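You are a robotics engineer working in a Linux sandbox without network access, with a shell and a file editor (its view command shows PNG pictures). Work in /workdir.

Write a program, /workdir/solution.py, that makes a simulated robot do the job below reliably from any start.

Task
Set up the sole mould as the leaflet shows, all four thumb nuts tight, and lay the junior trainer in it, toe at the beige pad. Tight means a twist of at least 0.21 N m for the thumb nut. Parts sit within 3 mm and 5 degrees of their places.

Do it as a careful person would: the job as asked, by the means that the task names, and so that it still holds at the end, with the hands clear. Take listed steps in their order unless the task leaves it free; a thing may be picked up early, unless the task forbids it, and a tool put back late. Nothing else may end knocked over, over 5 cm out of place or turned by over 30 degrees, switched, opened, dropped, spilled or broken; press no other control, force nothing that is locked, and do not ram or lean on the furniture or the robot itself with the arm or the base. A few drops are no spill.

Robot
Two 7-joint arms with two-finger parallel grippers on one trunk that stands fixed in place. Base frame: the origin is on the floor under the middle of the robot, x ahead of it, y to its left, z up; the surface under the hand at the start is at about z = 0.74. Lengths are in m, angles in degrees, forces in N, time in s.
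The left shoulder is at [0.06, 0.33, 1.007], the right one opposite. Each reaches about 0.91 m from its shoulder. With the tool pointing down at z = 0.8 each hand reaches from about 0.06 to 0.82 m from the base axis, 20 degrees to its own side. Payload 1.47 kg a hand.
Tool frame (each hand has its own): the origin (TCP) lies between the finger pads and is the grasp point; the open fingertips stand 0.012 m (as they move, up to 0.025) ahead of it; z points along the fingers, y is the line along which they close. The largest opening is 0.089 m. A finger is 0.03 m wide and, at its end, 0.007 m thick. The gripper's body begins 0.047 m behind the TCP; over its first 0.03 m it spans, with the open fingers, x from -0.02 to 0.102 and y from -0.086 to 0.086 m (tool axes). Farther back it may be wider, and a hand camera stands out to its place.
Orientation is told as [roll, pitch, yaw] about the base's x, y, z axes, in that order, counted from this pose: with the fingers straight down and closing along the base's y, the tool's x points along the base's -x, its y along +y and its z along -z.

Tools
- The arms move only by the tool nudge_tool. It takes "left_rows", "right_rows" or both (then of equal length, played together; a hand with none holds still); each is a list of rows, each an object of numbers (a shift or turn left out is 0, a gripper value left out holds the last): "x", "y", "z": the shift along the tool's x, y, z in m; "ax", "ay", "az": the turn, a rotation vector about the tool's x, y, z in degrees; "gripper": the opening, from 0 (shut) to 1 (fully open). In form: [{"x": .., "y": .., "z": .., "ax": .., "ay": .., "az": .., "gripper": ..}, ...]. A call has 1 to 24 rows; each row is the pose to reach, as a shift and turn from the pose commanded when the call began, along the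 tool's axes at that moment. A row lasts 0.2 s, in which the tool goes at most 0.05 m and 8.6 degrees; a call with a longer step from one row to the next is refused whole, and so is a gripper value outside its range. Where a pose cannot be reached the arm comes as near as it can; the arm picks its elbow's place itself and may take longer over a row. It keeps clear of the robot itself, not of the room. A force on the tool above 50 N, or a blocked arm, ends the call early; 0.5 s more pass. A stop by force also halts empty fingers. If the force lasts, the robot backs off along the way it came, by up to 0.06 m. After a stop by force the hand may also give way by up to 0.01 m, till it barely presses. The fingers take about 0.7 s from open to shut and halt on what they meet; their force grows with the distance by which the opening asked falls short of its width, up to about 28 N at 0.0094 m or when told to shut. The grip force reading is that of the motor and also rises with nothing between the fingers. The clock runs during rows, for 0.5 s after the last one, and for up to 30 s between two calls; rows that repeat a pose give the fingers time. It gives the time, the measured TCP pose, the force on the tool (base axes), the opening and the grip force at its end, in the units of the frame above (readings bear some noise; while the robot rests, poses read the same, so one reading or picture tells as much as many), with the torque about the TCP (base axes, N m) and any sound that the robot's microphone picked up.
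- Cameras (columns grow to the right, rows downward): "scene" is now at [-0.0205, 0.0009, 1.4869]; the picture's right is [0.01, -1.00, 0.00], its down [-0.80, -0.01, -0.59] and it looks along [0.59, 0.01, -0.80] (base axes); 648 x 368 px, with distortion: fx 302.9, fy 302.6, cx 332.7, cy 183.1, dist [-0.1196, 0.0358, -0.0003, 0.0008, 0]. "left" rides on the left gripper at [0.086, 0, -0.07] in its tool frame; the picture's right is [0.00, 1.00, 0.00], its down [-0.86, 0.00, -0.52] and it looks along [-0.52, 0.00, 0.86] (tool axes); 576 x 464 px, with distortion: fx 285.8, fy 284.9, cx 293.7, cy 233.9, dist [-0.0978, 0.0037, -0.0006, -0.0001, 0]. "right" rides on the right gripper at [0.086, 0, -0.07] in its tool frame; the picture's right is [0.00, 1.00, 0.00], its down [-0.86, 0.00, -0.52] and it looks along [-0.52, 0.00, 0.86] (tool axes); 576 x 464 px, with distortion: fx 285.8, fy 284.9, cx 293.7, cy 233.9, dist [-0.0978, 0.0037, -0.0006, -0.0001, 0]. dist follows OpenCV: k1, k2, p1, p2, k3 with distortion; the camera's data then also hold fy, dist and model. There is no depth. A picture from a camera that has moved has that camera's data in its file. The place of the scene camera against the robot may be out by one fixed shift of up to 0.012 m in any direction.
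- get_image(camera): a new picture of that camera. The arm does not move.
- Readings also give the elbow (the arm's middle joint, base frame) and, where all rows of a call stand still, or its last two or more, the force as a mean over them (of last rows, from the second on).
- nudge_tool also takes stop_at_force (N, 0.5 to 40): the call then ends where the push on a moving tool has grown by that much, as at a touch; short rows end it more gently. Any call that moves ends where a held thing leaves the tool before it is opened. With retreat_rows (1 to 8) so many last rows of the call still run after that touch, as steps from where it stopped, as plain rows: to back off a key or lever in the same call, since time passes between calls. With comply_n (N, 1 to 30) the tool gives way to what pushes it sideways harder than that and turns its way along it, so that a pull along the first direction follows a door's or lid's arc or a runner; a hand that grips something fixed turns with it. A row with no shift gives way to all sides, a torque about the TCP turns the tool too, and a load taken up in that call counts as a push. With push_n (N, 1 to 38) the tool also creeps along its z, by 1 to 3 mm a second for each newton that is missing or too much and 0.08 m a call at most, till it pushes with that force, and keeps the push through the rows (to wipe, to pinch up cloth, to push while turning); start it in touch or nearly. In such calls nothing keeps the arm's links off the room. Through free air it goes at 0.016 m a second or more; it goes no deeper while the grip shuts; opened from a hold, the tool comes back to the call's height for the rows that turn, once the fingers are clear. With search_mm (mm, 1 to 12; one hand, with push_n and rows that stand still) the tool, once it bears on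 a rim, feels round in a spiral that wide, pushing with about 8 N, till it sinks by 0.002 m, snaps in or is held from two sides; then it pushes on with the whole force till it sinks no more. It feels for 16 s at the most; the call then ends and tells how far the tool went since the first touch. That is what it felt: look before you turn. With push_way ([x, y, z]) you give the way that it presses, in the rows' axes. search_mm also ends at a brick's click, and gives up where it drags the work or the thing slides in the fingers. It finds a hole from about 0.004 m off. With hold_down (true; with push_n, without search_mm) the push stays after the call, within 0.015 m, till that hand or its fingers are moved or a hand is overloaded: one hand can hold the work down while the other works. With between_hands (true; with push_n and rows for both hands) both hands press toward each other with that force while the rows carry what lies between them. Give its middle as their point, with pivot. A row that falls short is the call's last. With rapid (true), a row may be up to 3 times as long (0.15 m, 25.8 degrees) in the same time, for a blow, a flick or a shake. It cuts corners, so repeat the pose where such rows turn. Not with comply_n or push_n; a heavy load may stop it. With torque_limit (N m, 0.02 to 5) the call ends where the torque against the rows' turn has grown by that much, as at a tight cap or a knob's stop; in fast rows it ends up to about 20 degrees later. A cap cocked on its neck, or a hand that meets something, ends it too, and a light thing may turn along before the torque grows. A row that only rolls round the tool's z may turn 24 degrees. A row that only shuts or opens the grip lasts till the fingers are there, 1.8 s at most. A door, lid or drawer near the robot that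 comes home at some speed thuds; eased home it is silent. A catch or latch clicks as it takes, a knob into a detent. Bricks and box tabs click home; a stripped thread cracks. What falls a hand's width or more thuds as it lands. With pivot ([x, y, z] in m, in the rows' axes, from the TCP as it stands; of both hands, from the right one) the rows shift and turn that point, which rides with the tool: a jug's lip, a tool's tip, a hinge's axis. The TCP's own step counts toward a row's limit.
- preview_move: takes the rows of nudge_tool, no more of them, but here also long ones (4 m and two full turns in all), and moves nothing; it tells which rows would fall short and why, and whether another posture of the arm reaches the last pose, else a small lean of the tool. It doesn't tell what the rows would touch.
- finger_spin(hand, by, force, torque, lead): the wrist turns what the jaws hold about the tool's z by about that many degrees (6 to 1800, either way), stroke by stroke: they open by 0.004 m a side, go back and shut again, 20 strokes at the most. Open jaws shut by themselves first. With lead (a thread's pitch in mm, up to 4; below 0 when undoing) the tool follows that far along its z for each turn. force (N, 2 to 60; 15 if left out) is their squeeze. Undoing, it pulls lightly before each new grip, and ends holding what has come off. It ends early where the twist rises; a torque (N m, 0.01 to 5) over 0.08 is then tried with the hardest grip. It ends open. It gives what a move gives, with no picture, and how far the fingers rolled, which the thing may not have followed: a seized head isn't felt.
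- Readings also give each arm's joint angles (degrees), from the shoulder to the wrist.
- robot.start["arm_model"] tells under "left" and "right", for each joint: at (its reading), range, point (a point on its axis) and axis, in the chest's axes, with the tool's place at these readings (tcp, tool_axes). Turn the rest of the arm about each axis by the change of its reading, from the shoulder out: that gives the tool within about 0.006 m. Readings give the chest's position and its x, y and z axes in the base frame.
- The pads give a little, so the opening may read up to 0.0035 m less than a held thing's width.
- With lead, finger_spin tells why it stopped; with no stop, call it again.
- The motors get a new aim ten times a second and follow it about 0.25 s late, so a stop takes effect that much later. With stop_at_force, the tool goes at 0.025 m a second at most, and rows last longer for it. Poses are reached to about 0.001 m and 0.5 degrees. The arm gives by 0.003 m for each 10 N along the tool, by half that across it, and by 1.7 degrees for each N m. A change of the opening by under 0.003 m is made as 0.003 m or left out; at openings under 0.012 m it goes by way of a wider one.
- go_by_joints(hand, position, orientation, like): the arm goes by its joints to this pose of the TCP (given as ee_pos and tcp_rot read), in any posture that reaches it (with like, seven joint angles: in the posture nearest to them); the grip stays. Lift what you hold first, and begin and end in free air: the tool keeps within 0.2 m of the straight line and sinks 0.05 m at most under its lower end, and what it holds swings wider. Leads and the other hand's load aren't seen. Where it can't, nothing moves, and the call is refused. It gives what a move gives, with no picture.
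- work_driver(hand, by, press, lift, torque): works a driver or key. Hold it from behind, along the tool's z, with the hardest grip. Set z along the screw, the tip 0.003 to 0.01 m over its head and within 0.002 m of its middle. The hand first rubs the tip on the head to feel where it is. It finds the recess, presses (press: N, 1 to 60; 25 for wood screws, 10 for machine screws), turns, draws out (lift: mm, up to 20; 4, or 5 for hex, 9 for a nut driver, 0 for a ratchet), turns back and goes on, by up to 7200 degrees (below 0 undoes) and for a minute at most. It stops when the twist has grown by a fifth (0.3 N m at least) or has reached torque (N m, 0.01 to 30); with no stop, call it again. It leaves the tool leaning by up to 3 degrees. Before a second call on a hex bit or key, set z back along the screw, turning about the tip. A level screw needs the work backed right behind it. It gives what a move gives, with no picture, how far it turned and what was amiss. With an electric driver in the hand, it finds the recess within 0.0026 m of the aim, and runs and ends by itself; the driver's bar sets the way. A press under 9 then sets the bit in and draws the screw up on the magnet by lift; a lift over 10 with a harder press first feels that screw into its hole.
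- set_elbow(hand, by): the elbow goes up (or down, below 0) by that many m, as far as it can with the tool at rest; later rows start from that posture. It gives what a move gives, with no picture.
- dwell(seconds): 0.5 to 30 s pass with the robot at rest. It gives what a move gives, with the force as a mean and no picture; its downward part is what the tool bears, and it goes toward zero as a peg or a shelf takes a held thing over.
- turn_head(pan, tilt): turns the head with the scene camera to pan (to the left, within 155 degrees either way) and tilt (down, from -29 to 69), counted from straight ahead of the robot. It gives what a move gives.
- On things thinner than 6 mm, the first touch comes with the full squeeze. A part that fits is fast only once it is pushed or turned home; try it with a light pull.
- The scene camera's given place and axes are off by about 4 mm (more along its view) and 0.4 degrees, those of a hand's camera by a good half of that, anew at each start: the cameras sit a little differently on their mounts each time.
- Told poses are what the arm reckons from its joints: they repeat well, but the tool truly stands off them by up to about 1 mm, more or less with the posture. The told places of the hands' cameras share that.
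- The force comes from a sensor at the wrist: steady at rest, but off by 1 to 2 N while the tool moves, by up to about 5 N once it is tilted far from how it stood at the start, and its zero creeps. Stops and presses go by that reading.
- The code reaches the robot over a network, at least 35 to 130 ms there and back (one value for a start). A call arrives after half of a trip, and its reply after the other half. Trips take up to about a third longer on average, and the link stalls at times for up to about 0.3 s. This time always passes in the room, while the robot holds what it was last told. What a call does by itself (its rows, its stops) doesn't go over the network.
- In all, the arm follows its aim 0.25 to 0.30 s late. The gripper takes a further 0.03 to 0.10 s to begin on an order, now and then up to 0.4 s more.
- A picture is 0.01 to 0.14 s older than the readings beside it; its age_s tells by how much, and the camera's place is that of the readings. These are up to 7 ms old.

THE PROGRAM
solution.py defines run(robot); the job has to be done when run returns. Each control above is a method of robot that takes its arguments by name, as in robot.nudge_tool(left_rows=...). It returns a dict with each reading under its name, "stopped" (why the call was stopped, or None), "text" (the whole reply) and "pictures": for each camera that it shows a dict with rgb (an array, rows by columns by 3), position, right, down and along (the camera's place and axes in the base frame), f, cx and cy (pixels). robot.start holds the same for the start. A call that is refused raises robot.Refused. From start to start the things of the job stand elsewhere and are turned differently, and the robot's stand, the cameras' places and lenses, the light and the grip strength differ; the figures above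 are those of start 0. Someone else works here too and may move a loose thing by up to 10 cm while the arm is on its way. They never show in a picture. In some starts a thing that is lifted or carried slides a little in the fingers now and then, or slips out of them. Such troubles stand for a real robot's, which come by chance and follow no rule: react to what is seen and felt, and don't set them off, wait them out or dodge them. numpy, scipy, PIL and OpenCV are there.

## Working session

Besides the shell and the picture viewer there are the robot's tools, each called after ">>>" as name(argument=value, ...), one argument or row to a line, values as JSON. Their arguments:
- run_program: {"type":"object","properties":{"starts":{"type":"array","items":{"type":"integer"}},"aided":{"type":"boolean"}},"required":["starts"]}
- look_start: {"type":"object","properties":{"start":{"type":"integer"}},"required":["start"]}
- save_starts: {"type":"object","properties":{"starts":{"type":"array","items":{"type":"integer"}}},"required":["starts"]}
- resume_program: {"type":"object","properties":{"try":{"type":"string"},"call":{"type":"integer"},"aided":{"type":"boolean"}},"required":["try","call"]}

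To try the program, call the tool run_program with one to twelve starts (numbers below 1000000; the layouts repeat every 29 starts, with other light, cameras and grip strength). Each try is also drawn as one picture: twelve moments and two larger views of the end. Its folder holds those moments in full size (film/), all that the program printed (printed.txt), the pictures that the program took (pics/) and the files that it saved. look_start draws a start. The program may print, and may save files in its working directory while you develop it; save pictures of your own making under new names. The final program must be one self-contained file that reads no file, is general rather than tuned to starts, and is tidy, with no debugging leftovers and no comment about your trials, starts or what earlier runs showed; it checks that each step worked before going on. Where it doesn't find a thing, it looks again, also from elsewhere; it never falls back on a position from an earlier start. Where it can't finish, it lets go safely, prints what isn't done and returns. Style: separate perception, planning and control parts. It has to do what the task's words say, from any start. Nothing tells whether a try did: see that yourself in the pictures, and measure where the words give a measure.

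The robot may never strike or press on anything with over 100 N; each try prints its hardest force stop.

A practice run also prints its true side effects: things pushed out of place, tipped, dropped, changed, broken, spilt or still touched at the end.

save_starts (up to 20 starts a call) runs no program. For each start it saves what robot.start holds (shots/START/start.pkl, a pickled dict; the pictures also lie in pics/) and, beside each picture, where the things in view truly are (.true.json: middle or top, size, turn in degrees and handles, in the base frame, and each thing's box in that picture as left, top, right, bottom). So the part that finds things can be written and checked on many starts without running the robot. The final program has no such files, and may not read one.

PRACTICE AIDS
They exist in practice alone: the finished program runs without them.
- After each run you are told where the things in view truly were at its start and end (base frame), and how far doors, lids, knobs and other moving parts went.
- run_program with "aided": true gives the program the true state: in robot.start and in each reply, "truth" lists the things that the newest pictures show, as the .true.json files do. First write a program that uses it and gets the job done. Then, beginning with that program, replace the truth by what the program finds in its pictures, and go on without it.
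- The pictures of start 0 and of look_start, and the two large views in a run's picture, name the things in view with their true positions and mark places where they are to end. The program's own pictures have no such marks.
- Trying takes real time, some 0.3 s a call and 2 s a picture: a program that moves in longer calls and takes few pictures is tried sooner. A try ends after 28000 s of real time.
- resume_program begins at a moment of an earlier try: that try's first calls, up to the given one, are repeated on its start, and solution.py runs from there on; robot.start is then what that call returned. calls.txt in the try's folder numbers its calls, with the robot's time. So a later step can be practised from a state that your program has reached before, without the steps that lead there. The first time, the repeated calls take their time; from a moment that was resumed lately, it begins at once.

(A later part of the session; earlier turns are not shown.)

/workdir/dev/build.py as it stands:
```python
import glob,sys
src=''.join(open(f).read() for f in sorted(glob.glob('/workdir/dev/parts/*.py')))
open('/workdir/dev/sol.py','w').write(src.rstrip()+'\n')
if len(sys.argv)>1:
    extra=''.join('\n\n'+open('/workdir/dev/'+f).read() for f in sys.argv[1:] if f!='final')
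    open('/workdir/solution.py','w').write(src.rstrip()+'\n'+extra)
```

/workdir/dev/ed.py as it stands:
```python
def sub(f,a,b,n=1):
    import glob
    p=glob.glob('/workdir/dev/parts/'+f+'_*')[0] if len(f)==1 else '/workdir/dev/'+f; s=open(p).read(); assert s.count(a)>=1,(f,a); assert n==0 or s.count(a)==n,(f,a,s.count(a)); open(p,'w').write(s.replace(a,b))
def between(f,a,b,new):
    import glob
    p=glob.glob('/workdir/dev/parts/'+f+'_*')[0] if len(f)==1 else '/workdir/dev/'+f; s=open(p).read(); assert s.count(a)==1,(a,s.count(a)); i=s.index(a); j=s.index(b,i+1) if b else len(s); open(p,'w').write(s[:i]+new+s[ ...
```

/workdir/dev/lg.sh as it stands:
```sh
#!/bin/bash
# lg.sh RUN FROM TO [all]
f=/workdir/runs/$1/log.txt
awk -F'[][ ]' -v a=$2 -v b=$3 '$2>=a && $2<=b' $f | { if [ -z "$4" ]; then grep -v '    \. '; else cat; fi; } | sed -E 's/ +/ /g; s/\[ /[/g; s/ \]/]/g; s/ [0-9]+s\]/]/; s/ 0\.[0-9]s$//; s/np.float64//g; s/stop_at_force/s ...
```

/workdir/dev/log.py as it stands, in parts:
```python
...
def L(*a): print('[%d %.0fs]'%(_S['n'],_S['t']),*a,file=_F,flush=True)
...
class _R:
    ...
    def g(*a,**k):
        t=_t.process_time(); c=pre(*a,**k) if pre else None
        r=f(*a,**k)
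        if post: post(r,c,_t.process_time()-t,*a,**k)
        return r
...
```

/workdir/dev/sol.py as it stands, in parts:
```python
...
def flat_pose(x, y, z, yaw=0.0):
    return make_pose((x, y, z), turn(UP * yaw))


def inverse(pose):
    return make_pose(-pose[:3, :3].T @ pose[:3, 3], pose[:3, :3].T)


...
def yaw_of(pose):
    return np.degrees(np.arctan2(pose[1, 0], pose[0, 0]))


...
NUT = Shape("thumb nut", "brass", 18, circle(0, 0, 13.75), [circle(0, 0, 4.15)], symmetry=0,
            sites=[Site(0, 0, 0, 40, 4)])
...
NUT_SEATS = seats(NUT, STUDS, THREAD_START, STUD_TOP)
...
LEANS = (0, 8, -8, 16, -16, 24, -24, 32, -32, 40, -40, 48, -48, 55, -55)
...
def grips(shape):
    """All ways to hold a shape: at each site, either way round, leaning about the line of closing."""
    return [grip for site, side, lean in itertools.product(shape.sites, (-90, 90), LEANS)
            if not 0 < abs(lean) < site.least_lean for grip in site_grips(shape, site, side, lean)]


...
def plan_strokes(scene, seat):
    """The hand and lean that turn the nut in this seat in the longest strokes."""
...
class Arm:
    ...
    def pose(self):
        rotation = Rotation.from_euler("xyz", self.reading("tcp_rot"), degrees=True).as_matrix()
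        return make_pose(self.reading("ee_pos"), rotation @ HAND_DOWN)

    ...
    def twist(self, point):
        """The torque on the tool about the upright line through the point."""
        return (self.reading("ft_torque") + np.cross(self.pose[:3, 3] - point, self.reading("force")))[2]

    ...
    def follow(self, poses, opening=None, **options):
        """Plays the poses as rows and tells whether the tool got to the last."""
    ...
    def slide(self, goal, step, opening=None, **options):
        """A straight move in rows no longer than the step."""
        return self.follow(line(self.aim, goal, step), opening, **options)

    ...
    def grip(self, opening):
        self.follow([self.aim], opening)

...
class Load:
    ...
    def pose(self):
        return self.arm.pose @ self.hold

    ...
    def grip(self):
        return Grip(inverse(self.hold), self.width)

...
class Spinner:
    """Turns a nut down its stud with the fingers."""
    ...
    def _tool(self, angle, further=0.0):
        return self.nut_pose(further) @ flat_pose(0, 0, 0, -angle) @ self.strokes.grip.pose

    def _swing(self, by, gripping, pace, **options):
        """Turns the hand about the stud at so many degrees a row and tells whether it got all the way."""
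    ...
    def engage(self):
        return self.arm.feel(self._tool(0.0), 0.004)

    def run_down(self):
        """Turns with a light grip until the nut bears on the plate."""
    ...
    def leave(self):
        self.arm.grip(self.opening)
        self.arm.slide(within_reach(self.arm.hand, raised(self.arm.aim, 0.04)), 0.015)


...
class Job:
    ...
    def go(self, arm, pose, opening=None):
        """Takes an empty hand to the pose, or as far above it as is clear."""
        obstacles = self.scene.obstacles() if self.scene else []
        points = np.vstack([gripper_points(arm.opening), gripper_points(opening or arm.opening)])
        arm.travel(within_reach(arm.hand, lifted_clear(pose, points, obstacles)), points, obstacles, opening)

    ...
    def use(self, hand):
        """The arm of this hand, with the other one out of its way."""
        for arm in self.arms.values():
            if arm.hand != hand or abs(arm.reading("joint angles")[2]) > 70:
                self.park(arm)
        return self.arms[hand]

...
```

```bash
cd /workdir/dev; grep -E "CURVE|SPIN|\] (down|after)" ../runs/017_start20/log.txt | sed -E 's/ +/ /g' | cut -c1-620
```

```text
[5 1003s] SPIN 0.21 [456.7 39.8 837.6] {'stopped': None, 'time': 1003.2, 'fingers rolled': 1110.0, 'strokes': 7} head pan, tilt: [-4.5, 51.5] | fingers rolled: 1110.0 | strokes: 7
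[6 1063s] SPIN 0.21 [456.5 40.3 834.5] {'stopped': None, 'time': 1062.8, 'fingers rolled': 900.0, 'strokes': 6} head pan, tilt: [-4.5, 51.5] | fingers rolled: 900.0 | strokes: 6
[7 1087s] SPIN 0.21 [456. 39.5 833.8] {'stopped': 'the twist at the wrist rose to the torque asked for', 'time': 1086.7, 'fingers rolled': 134.0, 'strokes': 3} head pan, tilt: [-4.5, 51.5] | fingers rolled: 134.0 | strokes: 3 | stopped: the twist at the wrist rose to the torque asked for
[64 1132s] CURVE reverse force 21.3 0:-0.002/26.9 -361.6:0.012/26.9 -362.8:0.021/26.9 -364.3:0.018/26.9 -366.0:0.001/26.9 -367.6:0.017/26.9 -369.1:0.02/26.9 -370.4:0.008/26.9 -372.1:-0.002/26.9 -373.3:-0.006/26.9 -375.2:0.02/26.9 -376.6:0.011/26.9 -377.7:0.011/26.9
[69 1206s] SPIN 0.4 [456.5 -19.2 838. ] {'stopped': None, 'time': 1205.6, 'fingers rolled': 1100.0, 'strokes': 7} head pan, tilt: [-4.5, 51.5] | fingers rolled: 1100.0 | strokes: 7
[70 1266s] SPIN 0.4 [456.8 -19.8 834.1] {'stopped': None, 'time': 1265.7, 'fingers rolled': 900.0, 'strokes': 6} head pan, tilt: [-4.5, 51.5] | fingers rolled: 900.0 | strokes: 6
[71 1335s] SPIN 0.4 [456.3 -20.8 833.4] {'stopped': None, 'time': 1334.7, 'fingers rolled': 805.0, 'strokes': 7} head pan, tilt: [-4.5, 51.5] | fingers rolled: 805.0 | strokes: 7
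[128 1380s] CURVE reverse force 21.2 0:-0.012/26.9 -361.4:0.049/26.9 -362.5:0.116/27.1 -364.3:0.155/27.1 -365.8:0.167/27.1 -367.5:0.149/27.6 -369.1:0.134/27.6 -370.2:0.128/27.6 -371.7:0.099/27.6 -373.6:0.093/28.1 -375.1:0.072/28.1 -376.3:0.043/28.1 -378.0:0.043/28.1
```

```bash
cd /workdir/dev; f(){ W=250 ./lg.sh $1 $2 $3 all | grep -v CURVE | sed -E 's/ j \[([-0-9]+ )*([-0-9]+)\]/ j\2/; s/.rapid.: [TF][a-z]+,? ?//; s/STOP.*/STOP/; s/^(\[[0-9]+\]) \. l/\1/' | cut -c1-120; }; f 016_start20 162 178; echo; f 016_start20 234 246; echo; f 017_start20 7 18; grep -c SOUND ../runs/01[167]_*/log.txt | tr '\n' ' '
```

```text
[162] 14 {'torque_limit': 0.1} [457.5 40.1 835.2] F [5.1, 2.6, 0.1] T [0.01, 0.04, 0.02] w 0.0269 12.0 j-110 
[163] 1 [457.5 40. 835.3] F [1.0, 0.5, 0.1] T [-0.08, 0.14, 0.03] w 0.0357 0.2 j-111 
[164] 14 {} [454.2 37.9 834.8] F [1.0, 0.3, 0.1] T [-0.04, 0.15, 0.04] w 0.0357 0.0 j144 
[165] 1 [457.3 38.7 835.1] F [6.1, 0.6, 0.2] T [-0.09, 0.14, -0.01] w 0.0271 12.9 j144 
[166] 14 {'torque_limit': 0.1} [458.1 40.2 833.8] F [6.8, 2.3, 0.1] T [-0.03, -0.02, 0.05] w 0.0271 12.3 j-111 
[167] 1 [458. 40.2 833.9] F [1.2, 0.3, -0.1] T [-0.05, 0.17, 0.03] w 0.0357 0.1 j-111 
[168] 14 {} [453.9 38.2 834.6] F [0.9, 0.4, 0.2] T [-0.03, 0.14, 0.02] w 0.0357 0.1 j144 
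[169] 1 [457.1 39.3 835.4] F [5.1, 0.6, 0.1] T [-0.01, -0.05, 0.05] w 0.0276 12.4 j144 
[170] 14 {'torque_limit': 0.1} [456.3 38.4 835.2] F [1.7, -1.0, 0.0] T [-0.05, 0.19, 0.05] w 0.0276 13.1 j119 STOP
[170] down True 2186.228630468295
[171] 1 [456.7 39.5 835.4] F [1.1, 0.1, 0.1] T [0.0, 0.16, 0.03] w 0.0352 0.1 j119 
[172] 2 {} [457.2 40.8 834.1] F [1.3, 0.1, 0.2] T [0.0, 0.18, 0.02] w 0.0352 0.0 j148 
[173] 1 [456.3 40.1 834.2] F [1.2, 0.2, 0.0] T [-0.02, 0.17, 0.02] w 0.0352 0.0 j148 
[174] 1 [456.3 40.1 834.1] F [1.2, 0.1, -0.1] T [-0.01, 0.17, 0.02] w 0.0352 0.0 j148 
[175] 1 [456.3 40.1 834.1] F [1.2, 0.1, -0.2] T [-0.01, 0.17, 0.01] w 0.0352 0.1 j148 
[176] 1 [456.3 40.2 834.1] F [1.2, 0.2, -0.2] T [-0.03, 0.17, 0.02] w 0.0352 0.1 j148 
[177] 1 [456.7 40.3 834.2] F [2.2, 0.3, -0.1] T [0.01, 0.15, 0.02] w 0.0271 20.8 j148 
[178] 1 [456.7 40.3 834.2] F [2.7, 0.4, -0.1] T [0.01, 0.18, 0.05] w 0.0271 20.2 j148 

[234] 1 [456.6 39.4 833.9] F [13.5, 1.8, -11.4] T [0.02, 0.03, 0.05] w 0.0271 21.0 j114 
[235] 1 [456.6 39.4 833.9] F [13.8, 1.6, -11.8] T [0.04, -0.09, 0.04] w 0.0271 20.9 j114 
[236] 1 [456.6 39.3 833.9] F [1.0, 0.1, -0.2] T [-0.01, 0.14, 0.02] w 0.0357 0.0 j114 
[237] 2 {} [453.4 35. 840.3] F [3.3, -0.1, -0.5] T [-0.03, 0.1, 0.0] w 0.0361 0.2 j143 
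[238] 1 [453.2 35.1 840.3] F [3.5, 0.0, -0.3] T [-0.02, 0.09, 0.01] w 0.0361 1.1 j143 
[239] 1 [453.2 35.1 840.3] F [3.5, 0.2, -0.1] T [-0.03, 0.09, 0.01] w 0.0361 1.4 j143 
[240] 1 [453.2 35.1 840.3] F [3.6, 0.2, 0.0] T [-0.03, 0.1, 0.02] w 0.0361 1.2 j143 
[241] 1 [453.2 35.1 840.3] F [3.5, 0.2, -0.1] T [-0.02, 0.09, 0.01] w 0.0361 1.3 j143 
[242] 1 [457.6 37. 840.8] F [10.1, 1.0, -0.3] T [-0.03, -0.04, -0.02] w 0.0271 21.2 j143 
[243] 1 [457.6 37. 840.8] F [10.2, 1.0, -0.2] T [0.02, -0.04, 0.02] w 0.0271 21.1 j143 
[244] 1 [457.6 37. 840.8] F [10.1, 1.0, -0.3] T [0.01, -0.09, 0.01] w 0.0271 20.6 j143 
[245] 1 [457.4 36.9 840.6] F [7.4, 0.4, 7.6] T [0.06, -0.04, 0.06] w 0.0271 20.7 j141 
[246] 1 [457.5 36.9 840.6] F [7.6, 0.6, 7.9] T [0.04, -0.01, 0.06] w 0.0271 20.7 j141 

[7] . finge l 0 {'by': 1200, 'lead': 1.25, 'torque': 0.21} [456. 39.5 833.8] F [0.9, 0.5, 0.0] T [-0.06, 0.12, 0.03] w 0
[7] SPIN 0.21 [456. 39.5 833.8] {'stopped': 'the twist at the wrist rose to the torque asked for', 'time': 1086.7, 'fing
[8] 1 [456.5 39.7 833.6] F [0.7, 0.8, 0.2] T [-0.08, 0.12, 0.03] w 0.0416 0.0 j-116 
[9] 1 [456.4 39.1 833.9] F [0.8, 0.3, 0.0] T [-0.04, 0.11, 0.03] w 0.0357 0.1 j-116 
[10] 1 [456.4 39.1 833.9] F [0.8, 0.2, 0.1] T [-0.03, 0.13, 0.02] w 0.0357 0.0 j-116 
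[11] 1 [456.4 39.1 833.9] F [0.8, 0.3, 0.1] T [-0.05, 0.12, 0.03] w 0.0357 0.0 j-116 
[12] 1 [456.4 39.1 833.9] F [0.6, 0.4, 0.1] T [-0.05, 0.09, 0.03] w 0.0357 0.0 j-116 
[13] 1 [456.4 39.1 833.9] F [0.9, 0.5, 0.0] T [-0.08, 0.13, 0.03] w 0.0357 0.1 j-116 
[14] 1 [456.3 39.7 833.8] F [0.3, 2.2, 0.1] T [-0.03, 0.17, 0.05] w 0.0269 20.6 j-116 
[15] 1 [456.3 39.6 833.8] F [0.1, 2.7, 0.1] T [-0.03, 0.14, 0.03] w 0.0269 20.5 j-116 
[16] 1 [456.3 39.6 833.8] F [0.2, 2.8, 0.3] T [-0.02, 0.16, 0.03] w 0.0269 20.5 j-116 
[17] 1 [456.2 39.6 833.8] F [1.1, 3.1, 0.1] T [-0.02, 0.27, 0.01] w 0.0269 20.9 j-114 
[18] 1 [456.2 39.6 833.8] F [1.0, 3.1, 0.2] T [0.02, 0.25, 0.01] w 0.0269 20.7 j-114 
../runs/011_start0/log.txt:0 ../runs/011_start10/log.txt:0 ../runs/011_start11/log.txt:0 ../runs/011_start13/log.txt:0 ../runs/011_start20/log.txt:0 ../runs/011_start3/log.txt:0 ../runs/011_start4/log.txt:1 ../runs/011_start6/log.txt:0 ../runs/011_start7/log.txt:0 ../runs/011_start8/log.txt:0 ../runs/016_start20/log.txt:0 ../runs/017_start20/log.txt:0 
```

```bash
cd /workdir/dev; python3 - <<'E'
from ed import *
between('x_nut.py',"    sp.leave()\n    def txt","Job.do=_do",'''    def probe(sp,tag):
        arm=sp.arm; P=sp.stud[:3,3]
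        for pace in (2,7.5,20):
            out=[]
            for lim in (0.2,0.24,0.28,0.32,0.36,0.42):
                arm.grip(sp.opening); sp._swing(-sp.angle,gripping=False,pace=7.5)
                idle=arm.twist(P); arm.follow([arm.aim]); idle=(idle+arm.twist(P))/2
                arm.grip(0); t0=arm.twist(P); w0=arm.opening
                steps=np.linspace(0,60,int(60/pace)+1)[1:25]
                done=arm.follow([sp._tool(s) for s in steps],rapid=bool(pace>8),torque_limit=lim)
                sp.angle=-yaw_of(inverse(sp.stud)@arm.aim@inverse(sp.strokes.grip.pose))
                out.append('%.2f%+.2f/%.1f:%s%.0f'%(lim,t0-idle,w0*1000,'-' if done else 'S',sp.angle))
            L('PEAK',tag,pace,' '.join(out))
    probe(sp,'lean'); sp.leave()
    seat=NUT_SEATS[2]; st=plan_strokes(self.scene,seat); arm=self.use(st.hand)
    stud=self.scene.moulds[arm.hand]@seat.pose@flat_pose(0,0,0,st.heading)
    self.go(arm,stud@st.grip.pose,st.grip.width+0.008)
    sp=Spinner(arm,stud,st,st.grip.width+0.008); sp.engage(); L('down',sp.run_down(),sp.turned)
    probe(sp,'plumb'); sp.leave()
''')
E
python3 build.py log.py res.py x_nut.py
```

```text
(no output)
```

>>> resume_program(
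  try="011_start20",
  call=510,
  aided=true,
)

```text
start 20: the program ran to its end; ended at 1310 s after 223 calls; force stops 0; side effects: none; picture: runs/018_start20/film.png
truly, at the start (base frame, m): brown sole pad middle [0.529, -0.289, 0.745], turned -90.0 degrees; wall block middle [0.744, 0.32, 0.752], turned -135.0 degrees; wall block middle [0.765, 0.207, 0.752], turned -138.0 degrees; wall block middle [0.856, 0.384, 0.752], turned 103.0 degrees; wall block middle [0.85, 0.292, 0.752], turned 115.0 degrees; wall block middle [0.504, 0.517, 0.752], turned 142.0 degrees; wall block middle [0.742, 0.531, 0.752], turned 121.0 degrees; slotted cover middle [0.723, -0.14, 0.744], turned 93.0 degrees; slotted cover middle [0.71, -0.216, 0.744], turned -93.0 degrees; yellow side pad middle [0.471, -0.122, 0.765], turned 70.0 degrees; yellow side pad middle [0.53, -0.196, 0.765], turned -75.0 degrees; grey heel pad middle [0.469, 0.205, 0.761], turned 154.0 degrees; beige toe pad middle [0.671, 0.21, 0.761], turned 92.0 degrees; heel clamp plate middle [0.491, 0.367, 0.755], turned -74.0 degrees; toe clamp plate middle [0.611, 0.413, 0.755], turned -76.0 degrees; junior trainer middle [0.598, -0.47, 0.791], turned 162.0 degrees
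truly, at the end (base frame, m): brown sole pad middle [0.606, 0.01, 0.763], turned -90.0 degrees; wall block middle [0.646, 0.091, 0.77], turned -90.0 degrees; wall block middle [0.563, 0.091, 0.77], turned -90.0 degrees; wall block middle [0.563, -0.071, 0.77], turned 90.0 degrees; wall block middle [0.648, -0.071, 0.77], turned 90.0 degrees; wall block middle [0.606, 0.091, 0.77], turned 90.0 degrees; wall block middle [0.605, -0.071, 0.77], turned 90.0 degrees; slotted cover middle [0.723, -0.14, 0.744], turned 93.0 degrees; slotted cover middle [0.71, -0.216, 0.744], turned -93.0 degrees; yellow side pad middle [0.606, 0.063, 0.783], turned 90.0 degrees; yellow side pad middle [0.605, -0.044, 0.783], turned -90.0 degrees; grey heel pad middle [0.484, 0.01, 0.779], turned -90.0 degrees; beige toe pad middle [0.726, 0.011, 0.779], turned -90.0 degrees; heel clamp plate middle [0.485, 0.009, 0.803], turned -90.0 degrees; toe clamp plate middle [0.727, 0.011, 0.803], turned -90.0 degrees; junior trainer middle [0.598, -0.47, 0.791], turned 162.0 degrees
The mould is set up and the trainer lies in it.
t=1310 calls 223 cpu 3 []
```

```bash
cd /workdir/dev; grep -E "PEAK|\] (down|after)" ../runs/018_start20/log.txt | sed -E 's/ +/ /g' | cut -c1-620
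```

```text
[30 992s] PEAK lean 2 0.20+0.06/28.1:S18 0.24+0.04/28.1:-48 0.28+0.06/28.1:-48 0.32+0.04/27.6:-48 0.36+0.03/28.1:-48 0.42-0.03/27.6:-48
[60 1037s] PEAK lean 7.5 0.20-0.01/28.1:-60 0.24+0.03/28.1:-60 0.28+0.06/27.6:-60 0.32+0.09/27.6:-60 0.36-0.03/27.1:-60 0.42+0.02/28.1:-60
[90 1077s] PEAK lean 20 0.20+0.04/28.1:-60 0.24-0.09/28.1:-60 0.28+0.05/27.6:-60 0.32+0.02/27.1:-60 0.36+0.01/27.1:-60 0.42+0.04/27.6:-60
[130 1166s] down True 2206.2390584145196
[160 1225s] PEAK plumb 2 0.20-0.00/28.1:S34 0.24-0.02/27.1:S19 0.28+0.02/28.1:S21 0.32+0.08/28.1:-48 0.36+0.02/28.1:-48 0.42+0.04/28.1:-48
[190 1266s] PEAK plumb 7.5 0.20+0.03/28.1:S18 0.24+0.07/28.1:-60 0.28-0.00/28.1:S19 0.32+0.04/28.1:S20 0.36+0.03/28.1:-60 0.42+0.06/28.1:-60
[220 1303s] PEAK plumb 20 0.20-0.05/28.1:S23 0.24+0.09/28.1:-60 0.28-0.04/28.1:-60 0.32+0.03/28.1:-60 0.36+0.00/28.1:-60 0.42+0.02/28.1:-60
```

```bash
cd /workdir/dev; python3 - <<'E'
from ed import *
between('x_nut.py',"    def probe(sp,tag):","Job.do=_do",'''    def to(sp,a): sp.arm.grip(sp.opening); sp._swing(a-sp.angle,gripping=False,pace=7.5); sp.arm.follow([sp._tool(a)]); sp.angle=a
    def phase(sp):
        W=[]
        for a in range(0,30,5): to(sp,a); sp.arm.grip(0); W.append(sp.arm.opening*1000)
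        ph=np.degrees(np.angle(sum((28.1-w)*np.exp(2j*np.pi*a/30) for a,w in zip(range(0,30,5),W))))/12%30
        L('PEAK phase',np.array(W),ph); return ph
    def probe(sp,tag,ph):
        arm=sp.arm; P=sp.stud[:3,3]; out=[]
        for lim in (0.18,0.21,0.24,0.27,0.30,0.33,0.18,0.21,0.24,0.27,0.30,0.33):
            to(sp,ph); idle=arm.twist(P)
            arm.grip(0); t0=arm.twist(P); w0=arm.opening
            done=arm.follow([sp._tool(ph+s) for s in (3,6,9,12)],torque_limit=lim)
            sp.angle=-yaw_of(inverse(sp.stud)@arm.aim@inverse(sp.strokes.grip.pose))
            out.append('%.2f%+.2f/%.1f:%s%.1f'%(lim,t0-idle,w0*1000,'-' if done else 'S',arm.opening*1000))
        L('PEAK',tag,' '.join(out))
    probe(sp,'far lean 24',phase(sp)); sp.leave()
    seat=NUT_SEATS[2]; st=plan_strokes(self.scene,seat); arm=self.use(st.hand)
    stud=self.scene.moulds[arm.hand]@seat.pose@flat_pose(0,0,0,st.heading)
    self.go(arm,stud@st.grip.pose,st.grip.width+0.008)
    sp=Spinner(arm,stud,st,st.grip.width+0.008); sp.engage(); L('down',sp.run_down(),sp.turned)
    sp.stud=stud@flat_pose(0,0,0,-120); sp.angle-=120
    to(sp,0); arm.grip(0); sp._swing(75,gripping=True,pace=3)
    ph=phase(sp)
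    for lean in (0,16,24):
        arm.grip(sp.opening); st.grip=[g for g in grips(NUT)[:len(LEANS)] if g.lean==lean][0]; arm.slide(sp._tool(sp.angle),0.004)
        probe(sp,'lean %d'%lean,ph)
    sp.leave()
''')
E
python3 build.py log.py res.py x_nut.py
```

```text
(no output)
```

>>> resume_program(
  try="011_start20",
  call=510,
  aided=true,
)

```text
start 20: the program ran to its end; ended at 1346 s after 343 calls; force stops 0; side effects: none; picture: runs/019_start20/film.png
truly, at the start (base frame, m): brown sole pad middle [0.529, -0.289, 0.745], turned -90.0 degrees; wall block middle [0.744, 0.32, 0.752], turned -135.0 degrees; wall block middle [0.765, 0.207, 0.752], turned -138.0 degrees; wall block middle [0.856, 0.384, 0.752], turned 103.0 degrees; wall block middle [0.85, 0.292, 0.752], turned 115.0 degrees; wall block middle [0.504, 0.517, 0.752], turned 142.0 degrees; wall block middle [0.742, 0.531, 0.752], turned 121.0 degrees; slotted cover middle [0.723, -0.14, 0.744], turned 93.0 degrees; slotted cover middle [0.71, -0.216, 0.744], turned -93.0 degrees; yellow side pad middle [0.471, -0.122, 0.765], turned 70.0 degrees; yellow side pad middle [0.53, -0.196, 0.765], turned -75.0 degrees; grey heel pad middle [0.469, 0.205, 0.761], turned 154.0 degrees; beige toe pad middle [0.671, 0.21, 0.761], turned 92.0 degrees; heel clamp plate middle [0.491, 0.367, 0.755], turned -74.0 degrees; toe clamp plate middle [0.611, 0.413, 0.755], turned -76.0 degrees; junior trainer middle [0.598, -0.47, 0.791], turned 162.0 degrees
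truly, at the end (base frame, m): brown sole pad middle [0.606, 0.01, 0.763], turned -90.0 degrees; wall block middle [0.646, 0.091, 0.77], turned -90.0 degrees; wall block middle [0.563, 0.091, 0.77], turned -90.0 degrees; wall block middle [0.563, -0.071, 0.77], turned 90.0 degrees; wall block middle [0.648, -0.071, 0.77], turned 90.0 degrees; wall block middle [0.606, 0.091, 0.77], turned 90.0 degrees; wall block middle [0.605, -0.071, 0.77], turned 90.0 degrees; slotted cover middle [0.723, -0.14, 0.744], turned 93.0 degrees; slotted cover middle [0.71, -0.216, 0.744], turned -93.0 degrees; yellow side pad middle [0.606, 0.063, 0.783], turned 90.0 degrees; yellow side pad middle [0.605, -0.044, 0.783], turned -90.0 degrees; grey heel pad middle [0.484, 0.01, 0.779], turned -90.0 degrees; beige toe pad middle [0.726, 0.011, 0.779], turned -90.0 degrees; heel clamp plate middle [0.484, 0.01, 0.803], turned -90.0 degrees; toe clamp plate middle [0.727, 0.011, 0.803], turned -90.0 degrees; junior trainer middle [0.598, -0.47, 0.791], turned 162.0 degrees
The mould is set up and the trainer lies in it.
t=1346 calls 343 cpu 3 []
```

```bash
cd /workdir/dev; grep -E "PEAK|\] (down|after)" ../runs/019_start20/log.txt | sed -E 's/ +/ /g' | cut -c1-620
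```

```text
[24 954s] PEAK phase [28.1 28.1 27.6 27.1 27.6 27.6] 16.592217112572428
[84 1022s] PEAK far lean 24 0.18+0.00/27.1:-28.1 0.21+0.02/27.1:-28.1 0.24-0.07/27.1:-28.1 0.27+0.08/27.1:-28.1 0.30-0.08/27.1:-28.1 0.33+0.08/27.1:-28.1 0.18-0.03/27.1:S27.1 0.21-0.04/27.1:S27.1 0.24+0.10/27.1:-28.1 0.27-0.12/27.1:-27.6 0.30-0.13/27.1:-27.6 0.33-0.03/27.1:-27.6
[124 1112s] down True 2284.9874695392696
[154 1146s] PEAK phase [28.1 28.1 27.6 27.1 27.1 27.6] 17.5
[216 1210s] PEAK lean 0 0.18+0.01/27.1:-27.1 0.21+0.02/28.1:-28.1 0.24+0.09/27.6:-28.1 0.27+0.07/27.6:-27.6 0.30-0.00/27.6:-27.1 0.33+0.03/28.1:-28.1 0.18+0.02/27.1:S27.1 0.21-0.00/27.1:S27.1 0.24-0.06/27.1:S27.1 0.27-0.06/27.1:S27.1 0.30-0.04/27.1:S27.1 0.33+0.01/27.1:S27.1
[278 1274s] PEAK lean 16 0.18-0.07/27.1:S27.1 0.21-0.05/27.6:S26.9 0.24-0.10/27.6:S27.1 0.27-0.06/27.6:S27.1 0.30+0.01/27.6:-27.6 0.33+0.04/27.6:-27.6 0.18-0.10/27.6:S27.1 0.21-0.04/27.6:S27.1 0.24-0.12/27.6:S27.1 0.27-0.07/27.6:S27.1 0.30-0.09/27.6:-27.6 0.33+0.01/27.6:-27.6
[340 1340s] PEAK lean 24 0.18+0.04/27.6:S27.1 0.21+0.03/27.6:S27.6 0.24-0.01/27.6:-27.6 0.27+0.04/27.6:-27.6 0.30-0.07/27.6:-27.6 0.33-0.06/27.6:-27.6 0.18-0.04/27.6:S27.1 0.21-0.05/27.6:S27.1 0.24+0.02/27.6:-27.1 0.27+0.05/28.1:S27.1 0.30+0.05/28.1:-27.1 0.33+0.00/28.1:-27.1
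```

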